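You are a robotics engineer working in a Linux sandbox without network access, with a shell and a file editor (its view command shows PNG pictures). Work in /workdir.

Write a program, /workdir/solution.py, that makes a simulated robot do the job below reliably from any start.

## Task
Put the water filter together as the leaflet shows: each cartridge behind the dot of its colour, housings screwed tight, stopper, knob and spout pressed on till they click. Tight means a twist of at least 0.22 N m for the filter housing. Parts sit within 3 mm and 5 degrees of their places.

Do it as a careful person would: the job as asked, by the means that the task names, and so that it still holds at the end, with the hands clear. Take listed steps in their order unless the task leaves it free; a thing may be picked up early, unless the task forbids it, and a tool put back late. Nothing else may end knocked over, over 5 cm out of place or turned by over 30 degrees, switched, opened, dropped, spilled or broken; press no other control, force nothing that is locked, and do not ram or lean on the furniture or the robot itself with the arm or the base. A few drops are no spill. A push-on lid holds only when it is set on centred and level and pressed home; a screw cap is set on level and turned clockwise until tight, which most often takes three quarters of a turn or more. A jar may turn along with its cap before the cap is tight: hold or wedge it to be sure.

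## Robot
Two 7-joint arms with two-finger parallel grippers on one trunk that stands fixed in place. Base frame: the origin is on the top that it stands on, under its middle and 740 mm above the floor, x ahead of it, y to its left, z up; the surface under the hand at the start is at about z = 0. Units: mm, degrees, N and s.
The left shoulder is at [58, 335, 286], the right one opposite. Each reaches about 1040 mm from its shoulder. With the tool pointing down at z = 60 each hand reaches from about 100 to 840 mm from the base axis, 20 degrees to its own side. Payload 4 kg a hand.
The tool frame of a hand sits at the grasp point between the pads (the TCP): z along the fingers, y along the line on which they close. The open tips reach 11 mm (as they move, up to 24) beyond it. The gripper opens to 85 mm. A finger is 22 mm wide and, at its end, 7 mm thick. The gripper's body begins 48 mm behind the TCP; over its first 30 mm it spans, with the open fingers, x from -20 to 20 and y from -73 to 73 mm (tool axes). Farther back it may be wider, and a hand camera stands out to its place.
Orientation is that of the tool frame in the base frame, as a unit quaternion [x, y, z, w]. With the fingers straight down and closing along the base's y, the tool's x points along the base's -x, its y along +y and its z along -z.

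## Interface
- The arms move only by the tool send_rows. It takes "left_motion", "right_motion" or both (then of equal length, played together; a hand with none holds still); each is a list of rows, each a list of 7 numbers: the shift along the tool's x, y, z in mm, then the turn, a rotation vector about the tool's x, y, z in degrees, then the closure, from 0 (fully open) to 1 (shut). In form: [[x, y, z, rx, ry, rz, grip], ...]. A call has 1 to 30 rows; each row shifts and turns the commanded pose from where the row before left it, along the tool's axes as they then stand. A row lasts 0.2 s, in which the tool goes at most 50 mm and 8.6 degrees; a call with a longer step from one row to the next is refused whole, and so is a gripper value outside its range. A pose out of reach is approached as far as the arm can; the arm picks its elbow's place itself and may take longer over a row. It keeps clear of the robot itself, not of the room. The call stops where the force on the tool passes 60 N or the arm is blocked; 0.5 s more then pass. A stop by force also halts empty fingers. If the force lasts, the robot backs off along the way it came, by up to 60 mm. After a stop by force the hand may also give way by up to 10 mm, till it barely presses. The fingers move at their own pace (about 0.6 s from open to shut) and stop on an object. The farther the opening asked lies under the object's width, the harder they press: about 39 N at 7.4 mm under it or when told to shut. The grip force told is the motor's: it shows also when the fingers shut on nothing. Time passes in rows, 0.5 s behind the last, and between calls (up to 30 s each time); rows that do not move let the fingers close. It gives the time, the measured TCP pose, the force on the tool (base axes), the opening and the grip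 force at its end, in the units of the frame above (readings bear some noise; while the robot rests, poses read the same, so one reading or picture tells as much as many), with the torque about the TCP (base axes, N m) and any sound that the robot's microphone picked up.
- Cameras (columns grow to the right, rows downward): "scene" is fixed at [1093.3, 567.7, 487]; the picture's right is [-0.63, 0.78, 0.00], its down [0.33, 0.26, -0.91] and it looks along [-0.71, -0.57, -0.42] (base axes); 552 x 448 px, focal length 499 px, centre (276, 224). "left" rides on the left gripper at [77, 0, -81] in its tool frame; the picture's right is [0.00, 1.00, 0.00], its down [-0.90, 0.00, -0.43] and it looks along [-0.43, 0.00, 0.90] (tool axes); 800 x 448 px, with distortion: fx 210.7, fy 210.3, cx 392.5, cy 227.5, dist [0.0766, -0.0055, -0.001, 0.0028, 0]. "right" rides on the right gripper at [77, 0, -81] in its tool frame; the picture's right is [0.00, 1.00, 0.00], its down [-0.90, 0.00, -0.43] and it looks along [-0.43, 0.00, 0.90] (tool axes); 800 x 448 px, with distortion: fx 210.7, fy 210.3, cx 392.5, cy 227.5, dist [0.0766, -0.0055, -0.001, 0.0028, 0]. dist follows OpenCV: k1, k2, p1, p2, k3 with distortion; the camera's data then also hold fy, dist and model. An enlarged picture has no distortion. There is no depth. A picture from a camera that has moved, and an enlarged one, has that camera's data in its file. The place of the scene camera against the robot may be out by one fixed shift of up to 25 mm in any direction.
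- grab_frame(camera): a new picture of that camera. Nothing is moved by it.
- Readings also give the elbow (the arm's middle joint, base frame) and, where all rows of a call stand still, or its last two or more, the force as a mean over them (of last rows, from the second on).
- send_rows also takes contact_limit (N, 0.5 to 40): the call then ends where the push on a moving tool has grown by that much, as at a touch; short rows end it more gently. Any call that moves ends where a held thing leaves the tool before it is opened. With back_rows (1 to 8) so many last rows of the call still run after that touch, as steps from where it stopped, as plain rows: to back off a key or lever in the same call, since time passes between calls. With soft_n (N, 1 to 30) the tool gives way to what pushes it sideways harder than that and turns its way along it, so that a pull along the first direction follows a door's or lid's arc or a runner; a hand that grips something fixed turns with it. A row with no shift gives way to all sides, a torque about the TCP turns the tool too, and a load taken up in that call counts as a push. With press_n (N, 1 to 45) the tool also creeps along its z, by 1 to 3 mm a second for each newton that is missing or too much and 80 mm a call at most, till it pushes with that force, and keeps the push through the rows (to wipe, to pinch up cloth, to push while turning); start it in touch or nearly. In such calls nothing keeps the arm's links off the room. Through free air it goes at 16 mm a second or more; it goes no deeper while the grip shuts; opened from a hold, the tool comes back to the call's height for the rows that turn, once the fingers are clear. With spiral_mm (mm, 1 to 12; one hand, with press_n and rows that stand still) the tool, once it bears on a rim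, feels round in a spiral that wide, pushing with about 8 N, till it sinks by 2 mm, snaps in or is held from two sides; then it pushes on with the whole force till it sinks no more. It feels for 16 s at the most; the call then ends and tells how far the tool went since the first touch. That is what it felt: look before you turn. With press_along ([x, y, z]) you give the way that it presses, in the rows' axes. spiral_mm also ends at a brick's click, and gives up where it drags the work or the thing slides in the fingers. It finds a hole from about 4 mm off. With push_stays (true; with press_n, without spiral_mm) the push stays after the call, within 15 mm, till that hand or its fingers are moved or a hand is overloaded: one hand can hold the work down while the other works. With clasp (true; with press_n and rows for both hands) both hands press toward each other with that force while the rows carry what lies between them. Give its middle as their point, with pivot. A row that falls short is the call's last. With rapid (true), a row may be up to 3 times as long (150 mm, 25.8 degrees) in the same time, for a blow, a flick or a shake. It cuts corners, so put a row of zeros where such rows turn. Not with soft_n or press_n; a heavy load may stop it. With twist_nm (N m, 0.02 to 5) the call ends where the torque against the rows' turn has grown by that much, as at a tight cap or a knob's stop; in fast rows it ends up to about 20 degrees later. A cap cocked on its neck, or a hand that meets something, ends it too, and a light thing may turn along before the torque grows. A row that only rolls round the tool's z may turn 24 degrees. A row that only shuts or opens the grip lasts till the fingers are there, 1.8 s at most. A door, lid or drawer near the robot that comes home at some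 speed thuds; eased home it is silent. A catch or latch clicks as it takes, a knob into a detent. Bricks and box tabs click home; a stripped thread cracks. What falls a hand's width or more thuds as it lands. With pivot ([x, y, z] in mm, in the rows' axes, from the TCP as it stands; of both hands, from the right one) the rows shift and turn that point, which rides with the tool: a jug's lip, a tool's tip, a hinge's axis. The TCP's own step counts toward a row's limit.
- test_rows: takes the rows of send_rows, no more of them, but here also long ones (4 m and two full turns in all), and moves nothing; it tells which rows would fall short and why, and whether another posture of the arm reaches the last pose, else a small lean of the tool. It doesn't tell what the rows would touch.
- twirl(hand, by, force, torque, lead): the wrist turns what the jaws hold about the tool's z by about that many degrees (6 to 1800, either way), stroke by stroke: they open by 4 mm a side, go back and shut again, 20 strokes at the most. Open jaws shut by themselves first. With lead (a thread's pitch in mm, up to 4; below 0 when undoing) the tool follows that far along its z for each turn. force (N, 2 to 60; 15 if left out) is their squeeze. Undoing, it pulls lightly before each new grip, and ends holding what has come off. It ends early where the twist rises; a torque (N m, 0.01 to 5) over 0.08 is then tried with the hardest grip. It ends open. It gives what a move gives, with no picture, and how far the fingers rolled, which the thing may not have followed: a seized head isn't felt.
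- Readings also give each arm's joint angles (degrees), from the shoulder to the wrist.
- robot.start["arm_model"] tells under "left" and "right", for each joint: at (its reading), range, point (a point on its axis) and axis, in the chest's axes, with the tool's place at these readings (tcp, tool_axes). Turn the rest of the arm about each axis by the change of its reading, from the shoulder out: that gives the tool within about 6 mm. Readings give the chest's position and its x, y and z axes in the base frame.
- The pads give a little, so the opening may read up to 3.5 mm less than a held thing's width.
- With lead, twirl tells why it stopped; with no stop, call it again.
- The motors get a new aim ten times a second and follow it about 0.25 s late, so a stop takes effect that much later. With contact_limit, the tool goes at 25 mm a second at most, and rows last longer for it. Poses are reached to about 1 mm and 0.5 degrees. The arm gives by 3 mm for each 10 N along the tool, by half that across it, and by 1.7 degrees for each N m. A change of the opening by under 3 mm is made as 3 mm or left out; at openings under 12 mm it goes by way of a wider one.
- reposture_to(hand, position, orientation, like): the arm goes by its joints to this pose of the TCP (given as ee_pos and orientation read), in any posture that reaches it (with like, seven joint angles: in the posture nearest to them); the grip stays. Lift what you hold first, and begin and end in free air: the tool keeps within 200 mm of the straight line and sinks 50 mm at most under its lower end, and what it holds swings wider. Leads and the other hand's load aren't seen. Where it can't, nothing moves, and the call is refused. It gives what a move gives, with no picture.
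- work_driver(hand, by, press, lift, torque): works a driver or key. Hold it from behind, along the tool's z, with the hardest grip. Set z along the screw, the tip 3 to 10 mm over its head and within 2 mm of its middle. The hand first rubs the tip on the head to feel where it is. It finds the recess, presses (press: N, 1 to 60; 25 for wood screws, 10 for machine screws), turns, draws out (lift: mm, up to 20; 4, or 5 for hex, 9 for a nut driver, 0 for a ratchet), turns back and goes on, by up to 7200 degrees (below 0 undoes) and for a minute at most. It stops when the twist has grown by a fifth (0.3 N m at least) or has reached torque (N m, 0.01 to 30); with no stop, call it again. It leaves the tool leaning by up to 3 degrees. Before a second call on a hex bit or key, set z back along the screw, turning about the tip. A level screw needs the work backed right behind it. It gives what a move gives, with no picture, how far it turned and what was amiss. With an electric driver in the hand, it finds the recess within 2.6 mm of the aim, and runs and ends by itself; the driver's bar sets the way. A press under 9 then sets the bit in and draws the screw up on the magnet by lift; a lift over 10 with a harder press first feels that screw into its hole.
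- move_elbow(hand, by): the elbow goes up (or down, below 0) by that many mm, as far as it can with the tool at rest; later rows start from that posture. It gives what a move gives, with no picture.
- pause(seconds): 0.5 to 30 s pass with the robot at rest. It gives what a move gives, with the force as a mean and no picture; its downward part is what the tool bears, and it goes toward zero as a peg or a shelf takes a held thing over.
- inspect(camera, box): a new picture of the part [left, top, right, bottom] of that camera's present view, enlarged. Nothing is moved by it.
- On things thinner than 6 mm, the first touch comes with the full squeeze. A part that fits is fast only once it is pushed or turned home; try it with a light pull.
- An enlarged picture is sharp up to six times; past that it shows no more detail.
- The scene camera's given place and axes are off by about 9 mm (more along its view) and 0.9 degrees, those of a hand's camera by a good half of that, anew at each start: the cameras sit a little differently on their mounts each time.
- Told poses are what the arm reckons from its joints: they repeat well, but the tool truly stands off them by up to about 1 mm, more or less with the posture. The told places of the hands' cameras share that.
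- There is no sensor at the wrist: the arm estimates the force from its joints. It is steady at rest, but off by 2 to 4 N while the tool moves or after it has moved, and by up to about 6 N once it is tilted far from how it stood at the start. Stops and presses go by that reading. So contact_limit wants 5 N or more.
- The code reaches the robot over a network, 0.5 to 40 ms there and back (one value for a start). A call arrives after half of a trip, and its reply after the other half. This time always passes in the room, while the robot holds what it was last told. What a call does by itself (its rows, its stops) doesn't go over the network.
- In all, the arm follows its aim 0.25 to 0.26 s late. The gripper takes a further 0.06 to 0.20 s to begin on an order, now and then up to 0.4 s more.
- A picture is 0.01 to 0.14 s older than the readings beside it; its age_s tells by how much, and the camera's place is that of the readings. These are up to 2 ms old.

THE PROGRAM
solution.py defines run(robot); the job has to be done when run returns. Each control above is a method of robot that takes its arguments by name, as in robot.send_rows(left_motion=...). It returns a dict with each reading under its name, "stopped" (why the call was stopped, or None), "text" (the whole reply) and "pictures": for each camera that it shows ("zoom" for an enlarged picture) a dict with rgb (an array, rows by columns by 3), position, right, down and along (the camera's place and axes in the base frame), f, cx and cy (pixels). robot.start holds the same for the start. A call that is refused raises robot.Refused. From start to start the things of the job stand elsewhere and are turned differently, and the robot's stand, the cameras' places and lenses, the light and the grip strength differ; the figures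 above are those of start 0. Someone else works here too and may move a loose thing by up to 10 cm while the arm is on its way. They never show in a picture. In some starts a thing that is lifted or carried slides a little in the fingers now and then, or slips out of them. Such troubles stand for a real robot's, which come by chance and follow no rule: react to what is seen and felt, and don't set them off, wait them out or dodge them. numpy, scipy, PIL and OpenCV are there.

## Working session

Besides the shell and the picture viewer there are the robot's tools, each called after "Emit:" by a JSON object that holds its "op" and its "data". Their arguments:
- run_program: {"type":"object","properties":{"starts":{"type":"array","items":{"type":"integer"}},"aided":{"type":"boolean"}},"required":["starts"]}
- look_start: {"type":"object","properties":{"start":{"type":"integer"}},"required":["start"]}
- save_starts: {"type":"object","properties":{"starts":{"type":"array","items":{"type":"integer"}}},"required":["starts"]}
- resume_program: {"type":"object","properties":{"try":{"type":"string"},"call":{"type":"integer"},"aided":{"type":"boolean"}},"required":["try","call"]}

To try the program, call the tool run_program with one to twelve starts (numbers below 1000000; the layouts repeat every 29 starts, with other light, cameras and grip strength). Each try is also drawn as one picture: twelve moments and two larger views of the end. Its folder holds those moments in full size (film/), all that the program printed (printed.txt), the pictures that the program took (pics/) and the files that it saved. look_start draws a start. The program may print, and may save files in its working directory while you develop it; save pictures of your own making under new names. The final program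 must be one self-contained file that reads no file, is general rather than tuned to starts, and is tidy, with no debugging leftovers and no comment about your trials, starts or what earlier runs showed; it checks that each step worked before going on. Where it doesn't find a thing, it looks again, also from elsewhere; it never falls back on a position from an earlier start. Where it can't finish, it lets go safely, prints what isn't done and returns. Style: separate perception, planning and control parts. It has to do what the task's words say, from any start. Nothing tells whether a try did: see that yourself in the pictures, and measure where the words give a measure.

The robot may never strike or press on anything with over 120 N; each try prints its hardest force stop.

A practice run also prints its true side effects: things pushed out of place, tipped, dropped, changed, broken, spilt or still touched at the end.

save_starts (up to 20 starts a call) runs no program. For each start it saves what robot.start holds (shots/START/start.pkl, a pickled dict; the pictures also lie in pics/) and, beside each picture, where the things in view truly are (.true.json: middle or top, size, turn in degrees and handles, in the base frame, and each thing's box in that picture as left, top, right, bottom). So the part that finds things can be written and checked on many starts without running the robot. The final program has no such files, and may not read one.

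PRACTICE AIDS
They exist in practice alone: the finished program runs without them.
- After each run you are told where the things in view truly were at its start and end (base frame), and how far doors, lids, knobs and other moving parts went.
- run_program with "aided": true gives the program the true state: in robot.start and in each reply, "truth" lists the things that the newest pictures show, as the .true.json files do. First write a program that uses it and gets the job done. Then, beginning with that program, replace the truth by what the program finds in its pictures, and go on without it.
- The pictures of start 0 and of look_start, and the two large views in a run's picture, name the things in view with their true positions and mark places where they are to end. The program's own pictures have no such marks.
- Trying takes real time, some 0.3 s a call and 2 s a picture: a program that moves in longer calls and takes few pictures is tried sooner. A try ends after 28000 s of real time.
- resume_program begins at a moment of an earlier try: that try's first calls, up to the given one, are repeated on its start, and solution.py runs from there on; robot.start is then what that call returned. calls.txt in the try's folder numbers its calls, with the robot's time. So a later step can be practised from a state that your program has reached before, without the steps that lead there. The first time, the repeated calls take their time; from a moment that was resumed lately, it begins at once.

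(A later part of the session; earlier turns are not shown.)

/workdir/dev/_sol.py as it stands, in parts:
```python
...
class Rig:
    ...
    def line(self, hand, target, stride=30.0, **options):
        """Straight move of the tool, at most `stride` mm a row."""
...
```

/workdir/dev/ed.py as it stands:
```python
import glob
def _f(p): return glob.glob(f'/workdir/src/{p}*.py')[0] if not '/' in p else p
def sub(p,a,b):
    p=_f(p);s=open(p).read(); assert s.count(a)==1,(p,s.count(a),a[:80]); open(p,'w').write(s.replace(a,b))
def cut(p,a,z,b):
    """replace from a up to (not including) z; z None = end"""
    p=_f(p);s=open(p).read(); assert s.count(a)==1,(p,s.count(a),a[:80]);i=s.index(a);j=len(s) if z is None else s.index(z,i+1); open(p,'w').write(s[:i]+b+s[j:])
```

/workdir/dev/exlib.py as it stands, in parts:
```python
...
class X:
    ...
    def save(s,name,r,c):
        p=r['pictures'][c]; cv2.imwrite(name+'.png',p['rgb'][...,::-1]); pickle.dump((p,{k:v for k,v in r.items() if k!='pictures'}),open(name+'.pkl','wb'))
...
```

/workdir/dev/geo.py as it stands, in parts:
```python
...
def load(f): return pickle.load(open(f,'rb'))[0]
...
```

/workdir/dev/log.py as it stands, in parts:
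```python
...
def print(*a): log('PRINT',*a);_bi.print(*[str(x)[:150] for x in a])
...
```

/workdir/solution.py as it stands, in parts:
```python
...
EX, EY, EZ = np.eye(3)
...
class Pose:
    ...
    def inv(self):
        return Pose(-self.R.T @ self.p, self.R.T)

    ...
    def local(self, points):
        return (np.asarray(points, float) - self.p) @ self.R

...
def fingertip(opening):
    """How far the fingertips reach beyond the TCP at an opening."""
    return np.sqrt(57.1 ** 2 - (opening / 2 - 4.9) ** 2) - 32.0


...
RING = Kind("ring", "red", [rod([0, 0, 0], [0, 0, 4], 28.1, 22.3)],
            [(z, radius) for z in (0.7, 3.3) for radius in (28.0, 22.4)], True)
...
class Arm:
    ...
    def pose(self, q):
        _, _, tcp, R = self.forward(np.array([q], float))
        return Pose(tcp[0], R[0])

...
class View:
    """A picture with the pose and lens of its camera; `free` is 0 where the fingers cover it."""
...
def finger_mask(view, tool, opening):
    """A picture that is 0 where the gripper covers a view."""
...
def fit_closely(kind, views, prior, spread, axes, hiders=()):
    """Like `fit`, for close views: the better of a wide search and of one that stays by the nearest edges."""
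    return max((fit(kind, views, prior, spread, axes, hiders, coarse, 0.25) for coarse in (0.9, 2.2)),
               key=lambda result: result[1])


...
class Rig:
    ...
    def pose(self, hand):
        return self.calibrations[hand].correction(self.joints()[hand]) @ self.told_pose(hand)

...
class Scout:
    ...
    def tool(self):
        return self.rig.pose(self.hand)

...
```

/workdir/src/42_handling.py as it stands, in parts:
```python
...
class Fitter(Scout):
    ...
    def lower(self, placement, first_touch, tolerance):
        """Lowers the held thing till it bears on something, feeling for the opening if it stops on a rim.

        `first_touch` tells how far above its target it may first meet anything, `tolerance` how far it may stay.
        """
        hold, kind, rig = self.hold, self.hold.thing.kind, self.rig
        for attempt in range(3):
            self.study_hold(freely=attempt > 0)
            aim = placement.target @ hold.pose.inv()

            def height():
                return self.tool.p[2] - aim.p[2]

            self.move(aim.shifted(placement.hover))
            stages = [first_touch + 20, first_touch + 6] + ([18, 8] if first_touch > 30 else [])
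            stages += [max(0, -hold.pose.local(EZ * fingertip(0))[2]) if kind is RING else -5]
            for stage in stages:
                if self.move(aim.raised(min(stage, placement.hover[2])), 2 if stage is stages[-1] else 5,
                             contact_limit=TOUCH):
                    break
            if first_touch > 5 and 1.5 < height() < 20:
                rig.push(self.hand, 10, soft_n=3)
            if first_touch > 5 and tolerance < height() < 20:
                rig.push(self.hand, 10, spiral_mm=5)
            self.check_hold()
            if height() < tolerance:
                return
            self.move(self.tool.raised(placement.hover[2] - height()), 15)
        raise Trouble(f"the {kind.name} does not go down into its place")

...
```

View /workdir/runs/045_start210/film.png

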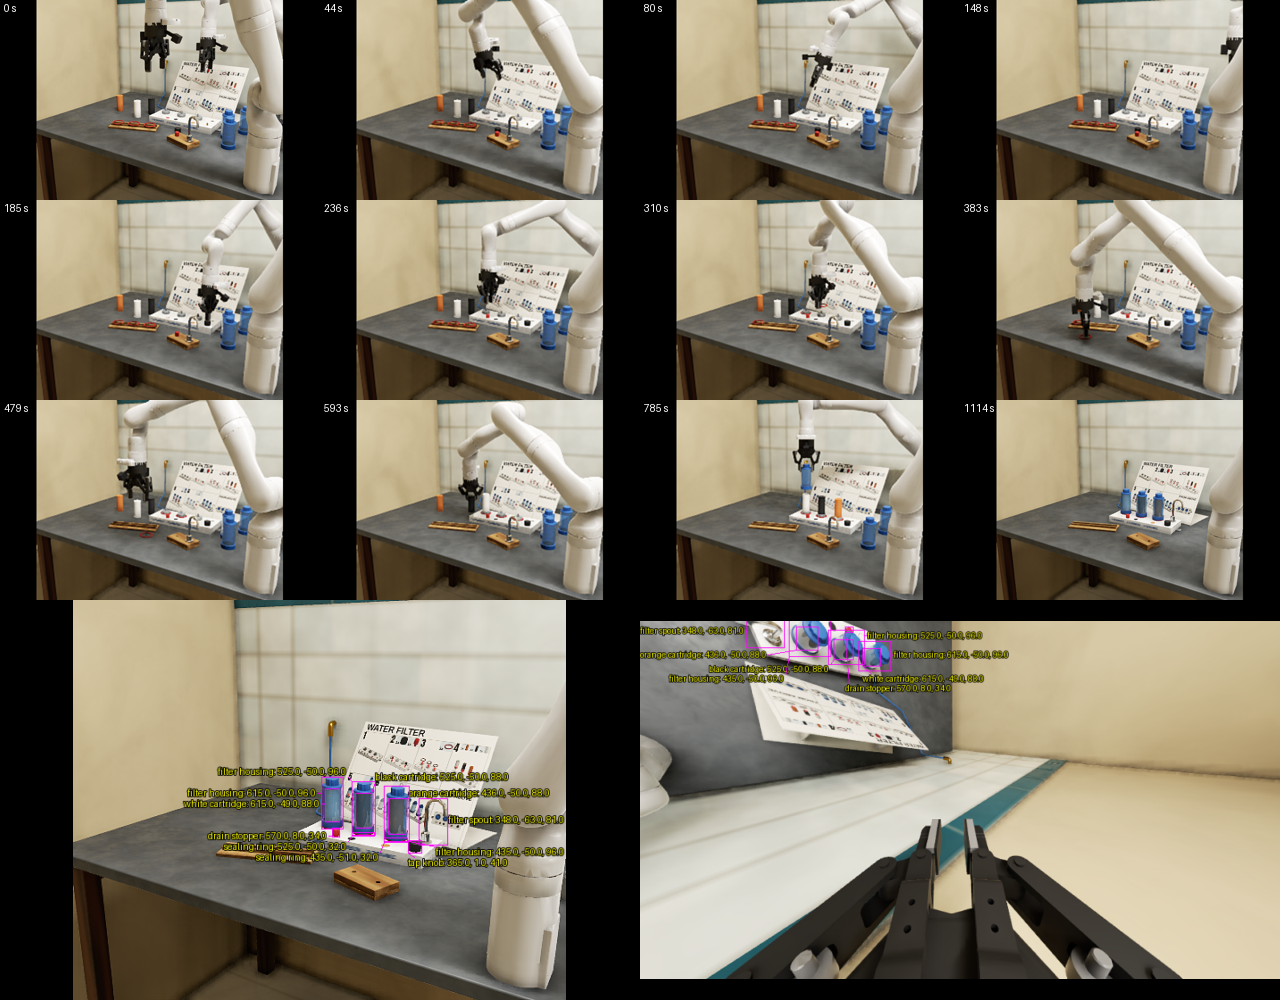

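```bash
cd /workdir && awk '$2>255 && $2<450' runs/045_start210/calls.txt | awk '{printf "%s:%s:%s ", $1,$2,substr($4,1,4)}'; echo; ls runs/045_start210/pics | grep png | head -70 | tr '\n' ' '; cat runs/045_start210/pics/$(ls runs/045_start210/pics | grep json | sed -n 45p)
```

```text
142:255.9:send 143:256.8:send 144:259.4:repo 145:260.5:repo 146:261.2:send 147:261.2:insp 148:262.1:send 149:263.4:send 150:264.6:send 151:265.5:send 152:266.4:send 153:267.5:send 154:268.6:send 155:268.6:insp 156:274.8:repo 157:277.2:repo 158:278.3:send 159:280.9:repo 160:283.4:repo 161:284.1:send 162:284.1:grab 163:284.4:insp 164:285.3:send 165:288.3:send 166:289.8:send 167:290.9:send 168:290.9:insp 169:292.2:send 170:293.1:send 171:294.6:send 172:296.3:send 173:297.2:send 174:297.9:send 175:300.5:send 176:301.4:send 177:303.5:repo 178:304.2:send 179:304.2:insp 180:305.2:send 181:306.6:send 182:307.7:send 183:308.4:send 184:309.5:send 185:309.5:insp 186:310.5:send 187:311.8:send 188:312.9:send 189:313.7:send 190:314.8:send 191:314.8:insp 192:315.8:send 193:317.1:send 194:318.2:send 195:318.9:send 196:320.1:send 197:321.2:send 198:322.8:repo 199:323.5:send 200:323.6:insp 201:324.4:send 202:325.7:send 203:326.9:send 204:328.0:send 205:329.1:send 206:329.1:insp 207:330.1:send 208:331.4:send 209:332.5:send 210:333.4:send 211:334.6:send 212:334.6:insp 213:335.6:send 214:337.1:send 215:338.2:send 216:339.3:send 217:340.2:send 218:342.8:repo 219:343.5:send 220:343.5:insp 221:344.4:send 222:345.9:send 223:347.0:send 224:347.7:send 225:348.8:send 226:348.8:insp 227:349.8:send 228:351.3:send 229:352.4:send 230:353.1:send 231:354.2:send 232:354.3:insp 233:355.2:send 234:356.8:send 235:357.9:send 236:358.6:send 237:359.7:send 238:361.6:repo 239:362.5:send 240:362.5:insp 241:363.4:send 242:364.7:send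 243:365.8:send 244:366.5:send 245:367.7:send 246:367.8:insp 247:368.7:send 248:370.2:send 249:371.4:send 250:372.1:send 251:373.2:send 252:373.2:insp 253:374.2:send 254:375.5:send 255:377.0:send 256:378.1:send 257:381.3:send 258:382.2:send 259:383.4:send 260:384.5:send 261:388.7:send 262:389.9:repo 263:390.6:send 264:390.6:grab 265:390.9:insp 266:394.8:send 267:397.3:repo 268:398.0:send 269:398.0:grab 270:398.5:insp 271:399.6:send 272:402.5:send 273:403.8:send 274:404.7:send 275:404.7:insp 276:406.2:send 277:407.2:send 278:408.5:send 279:410.0:send 280:411.1:send 281:411.8:send 282:414.4:send 283:415.3:send 284:418.1:repo 285:418.8:send 286:418.8:insp 287:419.7:send 288:421.0:send 289:422.1:send 290:423.1:send 291:424.5:send 292:425.6:send 293:426.7:send 294:426.7:insp 295:432.4:send 296:434.2:repo 297:434.9:send 298:434.9:grab 299:435.1:insp 300:436.1:send 301:439.0:send 302:440.5:send 303:441.4:send 304:441.4:insp 305:442.9:send 306:443.8:send 307:445.6:send 308:446.5:send 309:447.2:send 310:449.7:send 
000_left.png 000_right.png 000_scene.png 005_zoom.png 006_left.png 010_zoom.png 011_left.png 014_zoom.png 018_zoom.png 021_zoom.png 025_zoom.png 029_left.png 032_left.png 040_zoom.png 041_right.png 045_zoom.png 046_right.png 051_zoom.png 055_zoom.png 058_zoom.png 062_zoom.png 066_right.png 069_right.png 074_right.png 075_zoom.png 081_zoom.png 089_zoom.png 108_zoom.png 112_right.png 113_zoom.png 119_zoom.png 127_zoom.png 145_zoom.png 150_right.png 151_zoom.png 156_zoom.png 169_zoom.png 178_zoom.png 186_left.png 187_zoom.png 192_zoom.png 204_zoom.png 211_zoom.png 217_zoom.png 226_zoom.png 233_zoom.png 239_zoom.png 247_zoom.png 254_zoom.png 260_zoom.png 268_zoom.png 275_zoom.png 281_zoom.png 294_left.png 295_zoom.png 299_left.png 300_zoom.png 306_zoom.png 317_zoom.png 326_zoom.png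 330_left.png 331_zoom.png 336_zoom.png 350_left.png 353_left.png 357_zoom.png 360_zoom.png 363_left.png 364_zoom.png 365_zoom.png {"position": [596.2, 148.8, 153.7], "right": [-0.2591, 0.9658, 0.0063], "down": [0.8716, 0.231, 0.4323], "along": [0.416, 0.1176, -0.9017], "f": 742.0, "cx": 573.3, "cy": 75.6, "age_s": 0.023}
```

```bash
cd /workdir && python3 - <<'E'
from PIL import Image, ImageDraw
import os
names="169 178 187 192 204 211 217 226 239 247 260 268 281 295 300 306".split()
W,H=320,230
m=Image.new('RGB',(W*4,H*4))
for i,n in enumerate(names):
    im=Image.open(f'runs/045_start210/pics/{n}_zoom.png').convert('RGB'); im.thumbnail((W,H))
    ImageDraw.Draw(im).text((3,3),n,fill='yellow')
    m.paste(im,(i%4*W,i//4*H))
m.save('dev/o/m.png')
E
```

```text
(no output)
```

View /workdir/dev/o/m.png

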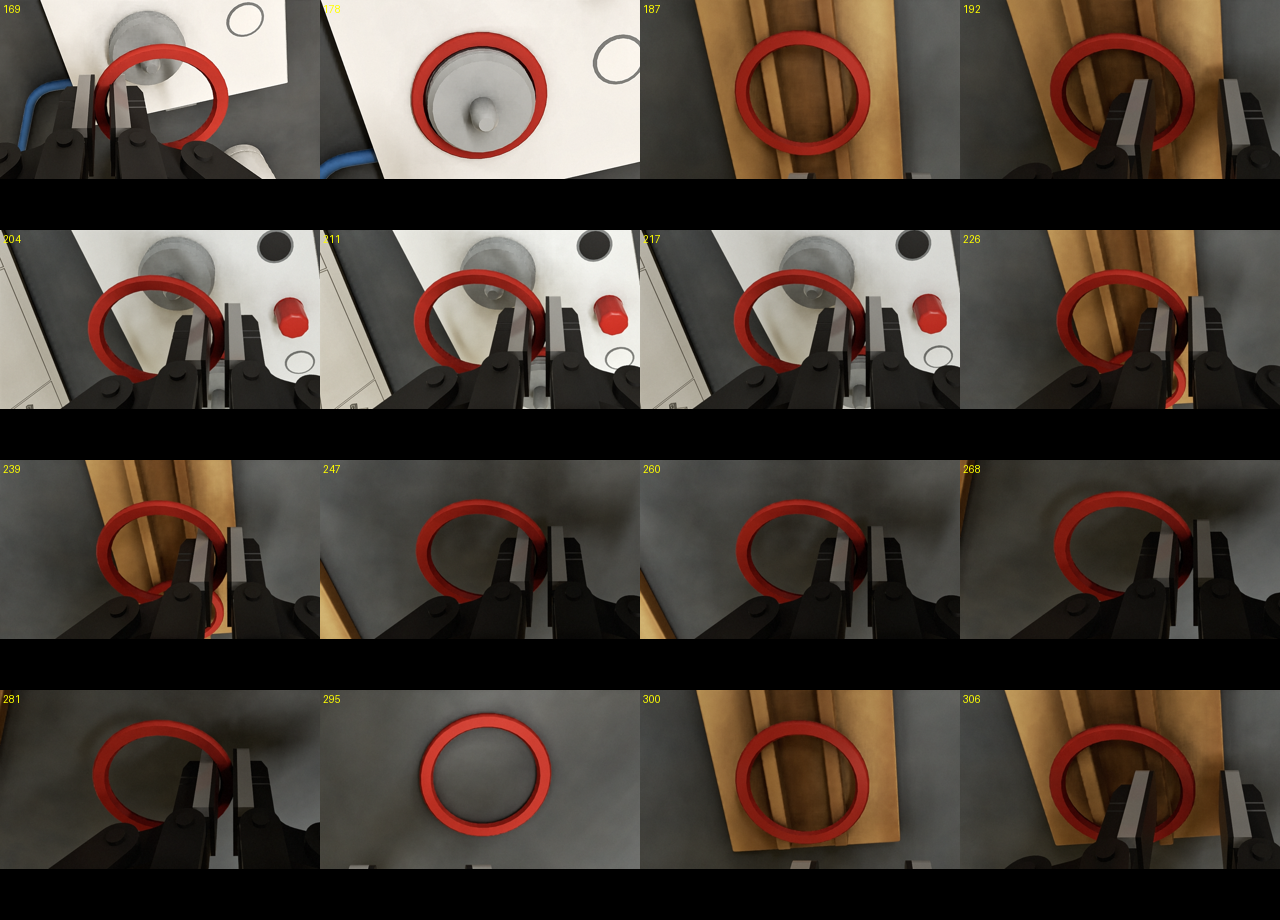

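```bash
cd /workdir && cat src/20_views.py src/22_fit.py
```

```text
# ======================================================================
# Perception: pictures
# ======================================================================

def ramp(values, low, high):
    return np.clip((values - low) / (high - low), 0, 1)


def sample(image, pixels):
    """Interpolated values of a picture at pixels; 0 outside."""
    flat = pixels.reshape(-1, 2)
    padded = np.zeros((-(-len(flat) // 1024), 1024, 2), np.float32)
    padded.reshape(-1, 2)[:len(flat)] = flat
    values = cv2.remap(image, padded, None, cv2.INTER_LINEAR).reshape(-1, *image.shape[2:])
    return values[:len(flat)].reshape(*pixels.shape[:-1], *image.shape[2:])


def colour_match(rgb, colour):
    """How well each pixel of a picture fits a colour's name, from 0 to 1."""
    hue, saturation, value = np.moveaxis(cv2.cvtColor(rgb, cv2.COLOR_RGB2HSV), -1, 0)

    def near(centre, width):
        return ramp(np.abs((hue - centre + 180) % 360 - 180), width + 8, width) * ramp(value, 15, 30)

    plain = ramp(saturation * value / (value + 30), 0.3, 0.18)
    return {"blue": lambda: near(214, 16) * ramp(saturation, 0.12, 0.25),
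            "red": lambda: near(2, 9) * ramp(saturation, 0.2, 0.35),
            "orange": lambda: near(24, 9) * ramp(saturation, 0.5, 0.68),
            "wood": lambda: near(31, 10) * ramp(saturation, 0.2, 0.35),
            "white": lambda: plain * ramp(value, 100, 150),
            "black": lambda: plain * ramp(value, 90, 50),
            "grey": lambda: plain * ramp(value, 200, 160),
            "any": lambda: np.ones_like(value)}[colour]()


@dataclass(eq=False)
class View:
    """A picture with the pose and lens of its camera; `free` is 0 where the fingers cover it."""
    rgb: np.ndarray
    pose: Pose
    focal: np.ndarray
    centre: np.ndarray
    dist: np.ndarray = None
    free: np.ndarray = None
    maps: dict = field(default_factory=dict, init=False)

    @property
    def size(self):
        return np.array(self.rgb.shape[1::-1])

    def project(self, points, pose=None):
        """Pixels of points; those behind the camera or far off its axis land far outside."""
        local = (pose or self.pose).local(points)
        depth = np.maximum(local[..., 2], 1e-6)
        x, y = local[..., 0] / depth, local[..., 1] / depth
        if self.dist is not None:
            k1, k2, p1, p2, k3 = self.dist
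            x, y = x.clip(-9, 9), y.clip(-9, 9)
            r2 = np.minimum(x * x + y * y, 6.0)
            k = 1 + r2 * (k1 + r2 * (k2 + r2 * k3))
            x, y = (x * k + 2 * p1 * x * y + p2 * (r2 + 2 * x * x),
                    y * k + 2 * p2 * x * y + p1 * (r2 + 2 * y * y))
        return (np.stack([x, y], -1) * self.focal + self.centre).clip(-9999, 9999)

    def sees(self, points):
        return sample(self.free, self.project(points)) > 0.99

    def pixel_size(self, point):
        """Millimetres per pixel at a point."""
        return max(self.pose.local(point)[2], 20.0) / self.focal[0]

    def plan(self, frame, half, step, image):
        """A picture of this view as seen from straight above a frame's x-y plane; y grows with the rows."""
        x, y = (np.arange(-h, h + step / 2, step) for h in half)
        grid = np.stack([*np.meshgrid(x, y), np.zeros((len(y), len(x)))], -1)
        return cv2.remap(image, self.project(frame.apply(grid)).astype(np.float32), None, cv2.INTER_LINEAR)

    def overhead(self, frame, half=(720, 520), step=2.0):
        """The view as if the camera looked straight down on a frame's x-y plane."""
        if "overhead" not in self.maps:
            eye = frame.local(self.pose.p)
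            rgb, free = (self.plan(frame, half, step, image)[::-1].copy() for image in (self.rgb, self.free))
            centre = (np.array(half) + eye[:2] * [1, -1]) / step
            rows, columns = np.indices(free.shape)
            steep = np.hypot(columns - centre[0], rows - centre[1]) < 1.9 * eye[2] / step
            free = cv2.erode(((free > 0.99) & steep).astype(np.float32), np.ones((5, 5)), borderValue=0)
            self.maps["overhead"] = View(rgb, Pose(self.pose.p, frame.R * [1, -1, -1]),
                                         np.full(2, eye[2] / step), centre, free=free)
        return self.maps["overhead"]

    def reduced(self, times):
        """The view at half its size, that many times over."""
        if times <= 0:
            return self
        if "half" not in self.maps:
            rgb, free = (cv2.resize(image[:image.shape[0] // 2 * 2, :image.shape[1] // 2 * 2], None, fx=0.5, fy=0.5,
                                    interpolation=cv2.INTER_AREA) for image in (self.rgb, self.free))
            self.maps["half"] = replace(self, rgb=rgb, free=free, focal=self.focal / 2, centre=self.centre / 2 - 0.25)
        return self.maps["half"].reduced(times - 1)

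    def colour(self, name):
        if self.maps.get("colour's name") != name:
            self.maps["colour"] = colour_match(cv2.GaussianBlur(self.rgb, (0, 0), 0.7), name) * self.free
            self.maps["colour's name"] = name
        return self.maps["colour"]

    def edges(self, blur):
        """Edges of any contrast as unit vectors at twice their normal's angle, and `free`, as three layers."""
        if blur not in self.maps:
            image = cv2.GaussianBlur(np.sqrt(self.rgb + 8), (0, 0), 0.7)
            gx, gy = (cv2.Scharr(image, -1, *order) / 32 for order in ((1, 0), (0, 1)))
            xx, yy, xy = (gx * gx).sum(2), (gy * gy).sum(2), (gx * gy).sum(2)
            floor = np.clip(6 * np.median((xx + yy)[self.free > 0]), 0.006, 0.06) if self.free.any() else 1.0
            scale = self.free / (cv2.GaussianBlur(xx + yy, (0, 0), 2) + floor)
            layers = cv2.GaussianBlur(np.dstack([xx - yy, 2 * xy]) * scale[..., None], (0, 0), blur)
            layers *= 0.5 * np.hypot(blur, 0.9)
            layers /= np.maximum(np.linalg.norm(layers, axis=2, keepdims=True) / 1.2, 1)
            self.maps[blur] = np.dstack([layers, self.free]).astype(np.float32)
        return self.maps[blur]


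@dataclass(eq=False)
class Shot:
    """A picture from a hand's camera with that arm's readings, all as the robot tells them."""
    picture: dict
    hand: str
    tool: Pose
    joints: np.ndarray
    opening: float

    @cached_property
    def camera(self):
        axes = np.c_[self.picture["right"], self.picture["down"], self.picture["along"]]
        return Pose(self.picture["position"], Rotation.from_matrix(axes).as_matrix())


def finger_mask(view, tool, opening):
    """A picture that is 0 where the gripper covers a view."""
    tip, y = fingertip(opening), opening / 2
    limbs = [[(x, b, z) for x in (-12, 12) for b, z in
              ((y - 0.5, tip + 1), (y + 9, tip + 1), (y - 0.5, tip - 40), (y + 17, tip - 30))],
             [(x, b, z) for x in (-20, 20) for b, z in
              ((y - 1, tip - 38), (y + 17, tip - 28), (y + 36, tip - 48), (76, -60), (8, -65))],
             [(x, b, z) for x in (-22, 22) for b in (-35, 35) for z in (-46, -62)]]
    mask = np.pad(np.ones(view.size[::-1] - 4, np.uint8), 2)
    for limb, side in product(limbs, (1, -1)):
        pixels = view.project(tool.apply(np.array(limb) * [1, side, 1]))
        cv2.fillConvexPoly(mask, cv2.convexHull(pixels.astype(np.int32)), 0)
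    return mask.astype(np.float32)


# Usual size of the errors in a camera's place (mm), its axes and its arm's joint readings (degrees).
USUAL_ERRORS = np.array([5, 5, 8] + [0.7] * 3 + [0.09] * 7)


@dataclass
class Calibration:
    """How an arm and its camera differ from what the robot tells of them."""
    arm: Arm
    errors: np.ndarray = field(default_factory=lambda: 0 * USUAL_ERRORS)
    gains: np.ndarray = field(default_factory=lambda: np.ones(3))

    @property
    def offset(self):
        return Pose(self.errors[:3], from_rotvec(self.errors[3:6]))

    def correction(self, joints):
        """What takes the told poses of the hand in a posture to the true ones."""
        true, told = map(Pose, *self.arm.forward(np.array([joints + self.errors[6:], joints]))[2:])
        return true @ told.inv()

    def camera(self, shot):
        return self.correction(shot.joints) @ shot.camera @ self.offset

    def view(self, shot):
        picture = shot.picture
        view = View((picture["rgb"] * self.gains).astype(np.float32), self.camera(shot),
                    np.array([picture["f"], picture.get("fy", picture["f"])]),
                    np.array([picture["cx"], picture["cy"]]), picture.get("dist"))
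        view.free = finger_mask(view, self.correction(shot.joints) @ shot.tool, shot.opening)
        return view

# ======================================================================
# Perception: finding things by their outlines
# ======================================================================

def unhidden(points, eye, solids):
    """Which points can be seen from the eye past the solids."""
    ahead = points[:, None] + unit(eye - points)[:, None] * np.array(
        [0.7, 1.5, 3, 5, 8, 12, 17, 24, 33, 45, 60, 80, 105, 135, 170])[:, None]
    return clearance(solids, ahead, 0.0, enough=0.0) > -0.9


def outline(kind, pose, eye, count):
    """About `count` points and tangents, in the thing's own frame, of the edges seen from the eye."""
    eye, lines = pose.local(eye), []
    for solid in kind.solids:
        if solid.round:
            toward = solid.pose.local(eye) * [1, 1, 0]
            share = solid.half[0] / max(np.linalg.norm(toward), 1e-6)
            if share < 1 and solid.half[2] > 2.5:
                for side in (1, -1):
                    foot = solid.half[0] * (share * unit(toward)
                                            + side * np.sqrt(1 - share ** 2) * np.cross(EZ, unit(toward)))
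                    lines.append(solid.pose.apply([foot - EZ * solid.half[2], foot + EZ * solid.half[2]]))
        else:
            lines += [solid.pose.apply(np.roll([[-1, a, b], [1, a, b]], axis, 1) * solid.half)
                      for axis in range(3) for a in (-1, 1) for b in (-1, 1)]
    length = sum(np.linalg.norm(b - a) for a, b in lines) + sum(2 * np.pi * radius for _, radius in kind.rims)
    spacing, points, tangents = 0.7 * length / count, [], []
    for a, b in lines:
        n = int(round(np.linalg.norm(b - a) / spacing))
        points.append(a + (np.arange(n)[:, None] + 0.5) / max(n, 1) * (b - a))
        tangents.append(np.tile(unit(b - a), (n, 1)))
    for z, radius in kind.rims:
        spokes = circle(1, max(6, int(2 * np.pi * radius / spacing)))
        points.append(radius * spokes + EZ * z)
        tangents.append(np.cross(EZ, spokes))
    points, tangents = np.vstack(points), np.vstack(tangents)
    slant = np.linalg.norm(np.cross(tangents, unit(eye - points)), axis=1)
    keep = unhidden(points, eye, kind.solids) & (slant > 0.25)
    return points[keep], tangents[keep]


def edge_codes(view, pose, points, tangents):
    """What View.edges holds where an edge runs along each tangent."""
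    along = unit(view.project(pose.apply(points + tangents)) - view.project(pose.apply(points)))
    return np.c_[along[:, 1] ** 2 - along[:, 0] ** 2, -2 * along[:, 0] * along[:, 1]].astype(np.float32)


def filling(kind):
    """Points within a thing, where a picture shows its colour."""
    if kind is RING:
        return circle(25.2, 12) + EZ * 2
    hull = kind.hull[kind.hull[:, 2] > 10] if kind is STOPPER else kind.hull
    return kind.middle + 0.72 * (hull[::max(1, len(hull) // 12) | 1] - kind.middle)


def scan(kind, overheads, pose, frame, shifts):
    """Scores of a thing shifted over a grid along the frame's x and y."""
    def gather(view, image, points):
        pixels, scale = view.project(points), view.focal[0] / view.pose.local(points)[:, 2:].clip(30)
        columns = np.rint(pixels[:, :1] + scale * shifts).astype(int).clip(0, view.size[0] - 1)
        rows = np.rint(pixels[:, 1:] - scale * shifts).astype(int).clip(0, view.size[1] - 1)
        return image.reshape(-1, *image.shape[2:]).take(columns[:, :, None] + view.size[0] * rows[:, None], 0)

    inner = pose.apply(filling(kind))
    shown = [gather(view, view.free, inner).mean(0) for view in overheads]
    best = np.argsort([-seen.mean() * unit(view.pose.p - pose.p)[2] for view, seen in zip(overheads, shown)])[:4]
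    views = [overheads[i] for i in best if shown[i].max() > 0.5]
    colour = sum(gather(view, view.colour(kind.colour), inner).mean(0) for view in views)
    colour = colour / (sum(shown[i] for i in best) + 0.1)
    if colour.max() < 0.3:
        return 0 * colour
    total, seen = 0, 0.4
    for view in views:
        points, tangents = outline(kind, pose, view.pose.p, 70)
        found = gather(view, view.edges(1.2), pose.apply(points))
        total = total + np.einsum("nxyc,nc->xy", found[..., :2], edge_codes(view, pose, points, tangents)) / len(points)
        seen = seen + found[..., 2].mean(0)
    return total / seen * colour


def search(kind, views, frame, area, rests, count):
    """Likely poses of a thing, best first, among the rests moved about an area (low and high corner) of the frame."""
    step, reach = (12.0, 120.0) if kind is LEAFLET else (3.0, 60.0)
    shifts, found = np.arange(-reach, reach + 1, step / (2 if kind is LEAFLET else 1)), []
    overheads = [view.overhead(frame) for view in views]
    low, high = np.array(area, float)
    tiles = [low[i] + (np.arange(n) + 0.5) * (high - low)[i] / n
             for i, n in enumerate(np.ceil((high - low) / (2 * reach)).astype(int))]
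    for x in tiles[0]:
        for y in tiles[1]:
            poses = [frame @ Pose([x, y, 0]) @ rest for rest in rests]
            scores = np.array([scan(kind, overheads, pose, frame, shifts) for pose in poses])
            best = scores.max(0)
            for i, j in np.argwhere((best == maximum_filter(best, 7)) & (best > 0.1)):
                found.append((best[i, j], poses[scores[:, i, j].argmax()].shifted(frame.R @ [shifts[i], shifts[j], 0])))
    return sorted(found, key=lambda match: -match[0])[:count]


def fit(kind, views, prior, spread, axes, hiders, coarse, fine=0.0):
    """Pose that lays a thing's outline on the edges in the views, and the share of it that lies on one.

    `spread` tells by how many mm and degrees, along and about the given axes, the thing may be off
    `prior`. The search draws poses at random and narrows in on the best, in ever finer pictures.
    """
    chance, middle = np.random.default_rng(0), prior.apply(kind.middle)
    spread, mean, scatter = np.array(spread, float), np.zeros(6), np.eye(6)

    def poses(draws):
        moves = (draws * spread).reshape(-1, 2, 3) @ axes.T
        turns = from_rotvec(moves[:, 1])
        return middle + moves[:, 0] + turns @ (prior.p - middle), turns @ prior.R

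    def prepare(pose, size, blur):
        prepared = []
        for view in views:
            view = view.reduced(int(round(np.log2(max(size, 1e-3) / view.pixel_size(middle)))))
            points, tangents = outline(kind, pose, view.pose.p, 160)
            keep = unhidden(pose.apply(points), view.pose.p, hiders) & view.sees(pose.apply(points))
            if keep.sum() > 12:
                prepared.append((view, view.edges(blur), points[keep], edge_codes(view, pose, points, tangents)[keep]))
        return prepared

    def match(prepared, p, R):
        return np.hstack([(sample(edges, view.project(p[:, None] + points @ R.transpose(0, 2, 1)))[..., :2]
                           * codes).sum(-1) for view, edges, points, codes in prepared])

    pose = prior
    for size, blur in [(coarse, 1.2), (coarse / 2, 1.2), (max(fine, coarse / 4), 0.8)] + [(fine, 0.8)] * (fine > 0):
        prepared = prepare(pose, size, blur)
        if not prepared:
            return prior, 0.0
        for _ in range(5):
            draws = chance.multivariate_normal(mean, scatter, 300)
            scores = match(prepared, *poses(draws)).mean(1) - 0.02 * np.log1p(draws ** 2).sum(1)
            elite = draws[np.argsort(-scores)[:30]]
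            scatter = 0.3 * scatter + 0.7 * (elite - mean).T @ (elite - mean) / len(elite)
            mean = elite.mean(0)
        pose = Pose(*(value[0] for value in poses(mean[None])))
    return pose, float(ramp(match(prepared, pose.p[None], pose.R[None]), 0.1, 0.6).mean())


def fit_closely(kind, views, prior, spread, axes, hiders=()):
    """Like `fit`, for close views: the better of a wide search and of one that stays by the nearest edges."""
    return max((fit(kind, views, prior, spread, axes, hiders, coarse, 0.25) for coarse in (0.9, 2.2)),
               key=lambda result: result[1])


def colour_share(kind, views, pose, depths=(0,)):
    """How much of a thing shows its colour, at points that lie some shares of the way in toward its middle."""
    inner = pose.apply(np.vstack([filling(kind) * (1 - depth) + kind.middle * depth for depth in depths]))
    shown = sum(view.sees(inner).sum() for view in views)
    return sum(sample(view.colour(kind.colour), view.project(inner)).sum() for view in views) / (shown + 1e-3)
```

```bash
cd /workdir && cat src/11_kinds.py; grep -n "RING\|def fingertip" -A0 src/3*.py src/12_kin.py src/10_models.py; grep -n "def fingertip" -A6 src/*.py; cat dev/t54.py | head -50
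```

```text
@dataclass(eq=False)
class Kind:
    """Shape and colour of a thing in its own frame: origin under its middle, z up as it is mounted."""
    name: str
    colour: str
    solids: list
    rims: list = ()         # circles about z that show as edges: (z, radius)
    reversible: bool = False
    round: bool = True

    @cached_property
    def skin(self):
        """Points all over a thing made of cylinders."""
        def rims(solid):
            outer = circle(solid.half[0], 4 + int(solid.half[0] / 3.5))
            return np.vstack([outer, circle(solid.bore, 30)]) if solid.bore > 0 else outer

        return np.vstack([solid.pose.apply(rims(solid) + EZ * z) for solid in self.solids
                          for z in np.linspace(-1, 1, 2 + int(solid.half[2] / 12)) * solid.half[2]])

    @cached_property
    def middle(self):
        return np.average([solid.pose.p for solid in self.solids], 0, [np.prod(solid.half) for solid in self.solids])

    @cached_property
    def hull(self):
        """Points on the thing that span it."""
        square = np.array([[1, 1, 0], [1, -1, 0], [-1, -1, 0], [-1, 1, 0]])
        return np.vstack([solid.pose.apply(((circle(1, 12) if solid.round else square) + EZ * end) * solid.half)
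                          for solid in self.solids for end in (-1, 1)])


def stack(*discs):
    """Cylinders about z from (radius, bottom, top)."""
    return [rod(EZ * bottom, EZ * top, radius) for radius, bottom, top in discs]


ARCH_RADIUS, ARCH_HEIGHT = 22.2, 97.8


def spout_arch():
    bends = np.radians(np.arange(0, 181, 36))
    arch = ARCH_RADIUS * np.c_[1 - np.cos(bends), 0 * bends, np.sin(bends)] + ARCH_HEIGHT * EZ
    line = [[0, 0, 38], *arch, [2 * ARCH_RADIUS, 0, 85]]
    return [rod(a, b, 4.6) for a, b in zip(line, line[1:])]


KNOB = Kind("knob", "grey", stack((14.5, 0, 19), (12.8, 19, 21)), [(0, 14.5), (18.7, 14.3), (21, 12.1), (0, 3.6)])
STOPPER = Kind("stopper", "red", stack((3, 0, 3), (4.5, 3, 11), (8.9, 11, 27.6), (7.6, 27.6, 29)),
               [(0, 2.8), (11, 8.9), (27.6, 8.6), (29, 7.2)])
RING = Kind("ring", "red", [rod([0, 0, 0], [0, 0, 4], 28.1, 22.3)],
            [(z, radius) for z in (0.7, 3.3) for radius in (28.0, 22.4)], True)
CARTRIDGES = {colour: Kind(colour + " cartridge", colour, stack((17.8, 0, 88)),
                           [(0, 17.9), (88, 17.9), (0, 7.5), (88, 7.5), (0.6, 5.3), (87.4, 5.3)], True)
              for colour in ("white", "black", "orange")}
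HOUSING = Kind("housing", "blue", stack((28.6, 0, 17), (26.3, 17, 107), (16.4, 107, 123.5)),
               [(0, 28.6), (16.6, 28.6), (0, 22.6), (102, 26.6), (106.2, 26.4), (107.8, 25), (123.8, 15.3)])
SPOUT = Kind("spout", "any", stack((3.8, 0, 11), (16, 11, 16.5), (10.6, 16.5, 38)) + spout_arch(),
             [(11, 16), (16.5, 16), (37, 10.5)], round=False)
BLOCK = Kind("block", "wood", [Solid(Pose([0, 0, 11]), (60, 35, 11))], round=False)
BOARD = Kind("board", "wood", [Solid(Pose([0, 0, 4]), (115, 40, 4))]
             + [Solid(Pose([0, y, 12.5]), (105, 2.5, 4.5)) for y in (-12, 12)], round=False)
LEAFLET = Kind("leaflet", "white", [Solid(Pose([0, 0, 0], turn(EX, -27)) @ Pose([0, 1, 148.5]), (210, 1, 148.5))],
               round=False)
KIT = [LEAFLET, BLOCK, BOARD, *[HOUSING] * 3, *CARTRIDGES.values(), *[RING] * 3, STOPPER, SPOUT, KNOB]

# What holds a part at the start, and at which height.
HOLDERS = {RING: (BOARD, 17.0), STOPPER: (BLOCK, 11.0), SPOUT: (BLOCK, 11.0)}

# Heights of a part's foot on the base: where it may first touch, where it is let go or fastened from, where it ends.
LEVELS = {KNOB: (41.0, 31.0, 30.0), STOPPER: (30.0, 20.0, 19.0), SPOUT: (30.0, 20.0, 19.0), RING: (46.0, 44.0, 30.0),
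          HOUSING: (132.0, 40.0, 34.0), **{kind: (60.0, 44.0, 44.0) for kind in CARTRIDGES.values()}}

src/32_grips.py:58:    RING: [grip for aside in (24.3, -24.3) for grip in grips(2, 8, 0.4, aside=aside)],
--
src/32_grips.py:135:RING_SINK, RING_OPENING = 6.5, 13.0
--
src/32_grips.py:140:    tool = (ring @ grip.pose).backed(-RING_SINK)
--
src/32_grips.py:142:    tools, spheres = [tool.shifted(shove) for shove in shoves], hand_spheres(RING_OPENING)
src/32_grips.py:143:    tips = spheres[spheres[:, 2] > fingertip(RING_OPENING) - 5]
--
src/32_grips.py:161:            if thing.kind is RING:
--
src/32_grips.py:279:        sideways, height, slant = (2.5, 7.5, 0.95) if thing.kind is RING else (4, 9, 0.99)
--
src/32_grips.py:290:            [seat(f"ring behind the {dot} dot", RING, boss) for dot, boss in bosses],
--
src/10_models.py:39:def fingertip(opening):
src/10_models.py:39:def fingertip(opening):
src/10_models.py-40-    """How far the fingertips reach beyond the TCP at an opening."""
src/10_models.py-41-    return np.sqrt(57.1 ** 2 - (opening / 2 - 4.9) ** 2) - 32.0
src/10_models.py-42-
src/10_models.py-43-
src/10_models.py-44-def hand_spheres(opening):
src/10_models.py-45-    """The gripper with its camera as rows of x, y, z, radius in the tool frame."""
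"""in-hand pictures of all runs: slide-only fits against free ones"""
import sys,os,re;sys.path.insert(0,'dev')
from lib import *
np.set_printoptions(precision=1)
K={k.name:k for k in KIT};part=int(sys.argv[1]);N=0
for d in [d for d in sorted(glob.glob('runs/0*')) if d>'runs/029' and os.path.exists(d+'/log.txt')][part::2]:
    L=open(d+'/log.txt').read()
    for m in re.finditer(r'> lower\n\s+fit(\d+) (.*?) v1 q(\S+) d\[(.*?)\].*\n\s+fit\d+ .*? v1 q(\S+) d\[(.*?)\]',L):
        if m[2]=='ring': continue
        N+=1;z=max(abs(float(m[4].split()[2])),abs(float(m[6].split()[2])));q=max(float(m[3]),float(m[5]))
        if z<2.5 and q>GOOD: continue
        v=loadv(f'{d}/fit{m[1]}');k=K[v.d['kind']];pr=Pose(*v.d['prior']);ax=v.d['axes']
        T=[t for t in v.d['truth'] if KN.get(t['name']) is k];t=T and min(T,key=lambda t:np.linalg.norm(truth_centre(k,pr)-t['centre']))
        out=[];slid=None
        for nm,st,sp in (('s1',0,[0.12,0.12,1.5,.08,.08,.08]),('s6',0,[0.12,0.12,6,.08,.08,.08]),('F0',0,[2.5,.3,4,.4,3,.5]),('Fs',1,[2.5,.3,4,.4,3,.5])):
            p,q=fit_closely(k,[v],slid if st else pr,sp,ax)
            if nm=='s6': slid=p
            out.append(f"{nm} q{q:.2f} {((truth_centre(k,p)-truth_centre(k,pr))@ax)[[0,2]]} r{(rotvec(p.R@pr.R.T)@ax)[1]:.0f}")
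        print(d[5:].replace('_start','_'),m[1],k.name[:7],' | '.join(out),'| TRUE',t and ((np.array(t['centre'])-truth_centre(k,pr))@ax)[[0,2]],t and t['tilt'],'/%.0f'%angle_between(pr.z,EZ),flush=True)
print('of',N)
```

```bash
cd /workdir && cat > dev/t60.py <<'E'
import sys,json,glob,os;sys.path.insert(0,'.')
from solution import *
from PIL import Image
np.set_printoptions(precision=1,suppress=True)
d='runs/045_start210/pics/'
mount=Pose([77,0,-81],np.c_[[0,1,0],[-0.9024,0,-0.4309],[-0.4309,0,0.9024]])
for n,side in (('169',1),('204',-1),('211',-1),('217',-1),('226',-1),('247',-1),('268',-1),('281',-1),('317',0)):
    j=json.load(open(d+n+'_zoom.json'));rgb=np.array(Image.open(d+n+'_zoom.png').convert('RGB')).astype(np.float32)
    cam=Pose(j['position'],Rotation.from_matrix(np.c_[j['right'],j['down'],j['along']]).as_matrix());tool=cam@mount.inv()
    v=View(rgb,cam,np.array([j['f']]*2),np.array([j['cx'],j['cy']]));v.free=finger_mask(v,tool,6)
    res=[]
    for s in (1,-1):
      for dz in (10,15,20,25):
        prior=tool@Pose([0,24.3*s,dz],np.diag([-1.,1,-1]))
        p,q=fit_closely(RING,[v],prior,[4,4,4,4,6,0],prior.R);res.append((q,tool.inv()@p))
    q,p=max(res,key=lambda r:r[0])
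    print(n,'tool',tool.p,'q%.2f'%q,'ring in tool',p.p,'z',100*p.z)
E
python3 dev/t60.py; sed -n 1,75p src/32_grips.py
```

```text
169 tool [609.2 -74.2 103.3] q0.71 ring in tool [-3.6 23.1 30.1] z [  3.2  -3.5 -99.9]
204 tool [530.5 -27.7 104.8] q0.70 ring in tool [ -4.6 -28.3  24. ] z [   1.8    2.1 -100. ]
211 tool [530.1 -27.8 100.2] q0.71 ring in tool [ -2.3 -26.4  17.4] z [ 10.2  -5.9 -99.3]
217 tool [530.  -27.8 100.7] q0.71 ring in tool [ -2.5 -26.4  17.8] z [ 10.5  -4.7 -99.3]
226 tool [670.6 169.3  72.8] q0.74 ring in tool [ -1.9 -26.7  22.1] z [-14.2   0.4 -99. ]
247 tool [543.4 276.6  55.8] q0.73 ring in tool [ -2.4 -26.4  18.9] z [  6.3  -3.6 -99.7]
268 tool [622.9 271.1  57. ] q0.73 ring in tool [ -2.5 -26.5  19.5] z [  3.5  -4.1 -99.9]
281 tool [623.2 270.6  54.4] q0.74 ring in tool [ -2.5 -26.5  19.5] z [  3.9  -3.  -99.9]
317 tool [523.8 -26.5 104.8] q0.75 ring in tool [ -5.1 -28.2  31.7] z [  5.8  -2.9 -99.8]


# ======================================================================
# Planning: grips, picks and placements
# ======================================================================

@dataclass(eq=False)
class Grip:
    """A way to hold a part: the tool's pose in the part's frame, the part's width there and the opening around it."""
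    pose: Pose
    width: float
    opening: float
    cost: float

    @property
    def upright(self):
        return self.pose.z[2] < -0.999

    @property
    def release(self):
        """The opening that lets the part go; a finger inside a ring has little room."""
        return self.width + (5 if self.width < 9 else 9)


def grips(height, width, depth, pitches=(0,), yaws=(0,), cost=0.0, aside=0.0):
    """Grips about a point on a part's axis, with the fingertips `depth` beyond it."""
    return [Grip(Pose(EZ * height, tool_down(yaw, pitch)) @ Pose([0, aside, depth - fingertip(width)]),
                 width, width + slack, cost + extra + abs(pitch) / 12 + (pitch < 0))
            for pitch, yaw, (slack, extra) in product(pitches, yaws, ((16, 0), (9, 6), (5.5, 25)))]


def side_grips(height, width, depth, pitches, cost):
    """Grips across a cylinder; one that reaches far round it holds best."""
    return grips(height, width, depth, pitches, cost=cost) + grips(height, width, 0.65 * depth, pitches, cost=cost + 14)


def arch_grips():
    """Grips across the bend of the spout's tube, for a spout that lies too close to something for any other."""
    bends = [Pose([ARCH_RADIUS, 0, ARCH_HEIGHT], turn(EY, angle)) @ Pose(-20.1 * EX) for angle in (54, 90, 126)]
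    return [replace(grip, pose=bend @ grip.pose) for bend in bends
            for grip in grips(0, 13.3, 3, (90,), (60, 75, 90, 105, 120, 240, 255, 270, 285, 300), cost=24)]


def usable(kind, options):
    """The grips, cheapest first, by which the open hand comes in without touching the part."""
    def room(grip):
        spheres = hand_spheres(grip.opening)
        centres = np.stack([grip.pose.backed(by).apply(spheres[:, :3]) for by in range(0, 80, 8)])
        return clearance(kind.solids, centres, spheres[:, 3]).min()

    return sorted((grip for grip in options if room(grip) > 2), key=lambda grip: grip.cost)


GRIPS = {kind: usable(kind, options) for kind, options in {
    KNOB: grips(13, 29, 7) + grips(13, 29, 3, (45, 60, -45, 75), cost=5) + grips(8, 29, 3, (135, -135), cost=9),
    STOPPER: grips(21, 17.5, 6) + grips(23, 17.5, 4, (60, 75, -60, 50), cost=5)
    + grips(17, 17.5, 4, (135, -135), cost=9),
    RING: [grip for aside in (24.3, -24.3) for grip in grips(2, 8, 0.4, aside=aside)],
    **{kind: grips(72, 35.5, 10, (0, 15, -15, 30, -30, 45, -45)) + side_grips(60, 35.5, 12, (45, 60, -45, -60, 75), 3)
       for kind in CARTRIDGES.values()},
    HOUSING: grips(100, 52.6, 16) + grips(117, 33, 6, cost=7) + grips(119, 33, 4, (15, -15, 30, -30), cost=14)
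    + side_grips(82, 52.6, 20, (60, 50, -50, -60, 75, 40, -40, 90), 5)
    + side_grips(55, 52.6, 20, (60, -50, -60, 75, 90), 9) + side_grips(40, 52.6, 20, (130, -130), 12),
    SPOUT: grips(88, 10, 10) + grips(88, 10, 10, yaws=(180,), cost=8)
    + grips(32, 21, 4, (60, 75, -60, 50), range(0, 360, 15), cost=5)
    + grips(62, 9.2, 5, (60, 75, 90), range(0, 360, 15), cost=16) + arch_grips(),
}.items()}


@dataclass
class Pick:
    """From `posture` the hand comes in against `approach` to the part at `source` and leaves by `lift`."""
    cost: float
    grip: Grip
    source: Pose
```

```bash
cd /workdir && cat > dev/t61.py <<'E'
import json,cv2,numpy as np
from PIL import Image
d='runs/045_start210/pics/'
out=[]
for n in ('204','211','317','281'):
    j=json.load(open(d+n+'_zoom.json'));rgb=np.array(Image.open(d+n+'_zoom.png').convert('RGB'))
    s=700/j['f'];M=np.array([[s,0,400-s*j['cx']],[0,s,150-s*j['cy']]])
    im=cv2.warpAffine(rgb,M,(560,380));cv2.putText(im,n,(5,20),0,0.7,(255,255,0),2)
    for y in range(0,380,50): cv2.line(im,(0,y),(560,y),(0,255,0),1)
    out.append(im)
Image.fromarray(np.vstack([np.hstack(out[:2]),np.hstack(out[2:])])).save('dev/o/m.png')
E
python3 dev/t61.py
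```

```text
(no output)
```

View /workdir/dev/o/m.png

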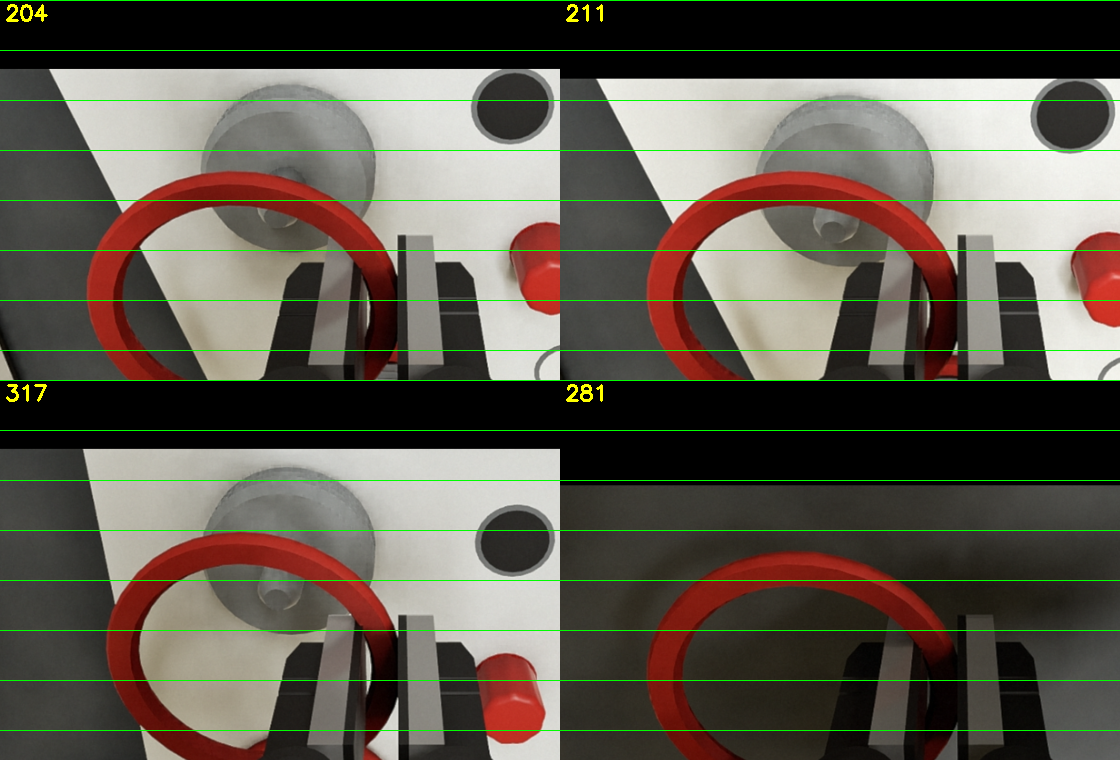

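```bash
cd /workdir && python3 - <<'E'
import sys;sys.path.insert(0,'dev')
from ed import *
sub('42','''            stages = [first_touch + 20, first_touch + 6] + ([18, 8] if first_touch > 30 else [])
            stages += [max(0, -hold.pose.local(EZ * fingertip(0))[2]) if kind is RING else -5]
''','''            tips_below = max(0, -hold.pose.local(EZ * fingertip(0))[2]) if kind is RING else 0
            stages = [first_touch + 20, first_touch + 6] + ([18, 8] if first_touch > 30 else [])
            stages += [min(tips_below, 5.5) if kind is RING else -5]
''')
sub('42','''            if height() < tolerance:
                return
''','''            if height() < max(tolerance, tips_below + 2):
                return
''')
E
diff src/42_handling.py bak/src_08/42_handling.py; cat dev/b.sh; sh dev/b.sh; wc -l solution.py; cat dev/sum.py | head -40
```

```text
171d170
<             tips_below = max(0, -hold.pose.local(EZ * fingertip(0))[2]) if kind is RING else 0
173c172
<             stages += [min(tips_below, 5.5) if kind is RING else -5]
---
>             stages += [max(0, -hold.pose.local(EZ * fingertip(0))[2]) if kind is RING else -5]
183c182
<             if height() < max(tolerance, tips_below + 2):
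---
>             if height() < tolerance:
cd /workdir; cat src/[0-9]*.py dev/log.py > solution.py; [ -n "$1" ] && echo "$1" >> solution.py; python3 -c "import ast;ast.parse(open('solution.py').read())"
2541 solution.py
import sys,re,numpy as np
for d in sys.argv[1:]:
    L=open(d+'/log.txt').read().split('\n');print('==',d,L[-2][:80]);cur=''
    for l in L:
        s=l.strip()
        if s.startswith('> advance'): cur=s[10:]
        show=False
        if s.startswith(('PRINT','REFUSED','> seek','> put_away','> regrip','Traceback','> look_every')) or s.endswith('Error') or 'False cpu' in s: show=True
        if s.startswith('#'):
            F=np.array(eval(re.search(r'F(\[.*?\])',s).group(1)))
            if 'press_n' not in s and 'twir' not in s and np.abs(F).max()>11: show=True
            if 'spiral' in s or "'press_n': 10" in s or ' dq ' in s and int(s.split(' dq ')[1])>12: show=True
            if 'heard' in s and 'snap' not in s: show=True
            if 'stopped' in s and 'TOUCH' not in s and 'torque asked' not in s: show=True
        m=re.search(r'q(\d\.\d+) d.*err\[(.*?)\]',s)
        if m and (float(m.group(1))<.42 or np.abs(np.array(m.group(2).split(),float)*[1,1,.6]).max()>1.5): show=True
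        m=re.search(r'cpu (\d+)$',s)
        if m and s.startswith('< plan') and (int(m.group(1))>15 or 'none' in s): show=True
        if show: print('  ',cur[:9],'|',re.sub(r' +',' ',s)[:170])
```

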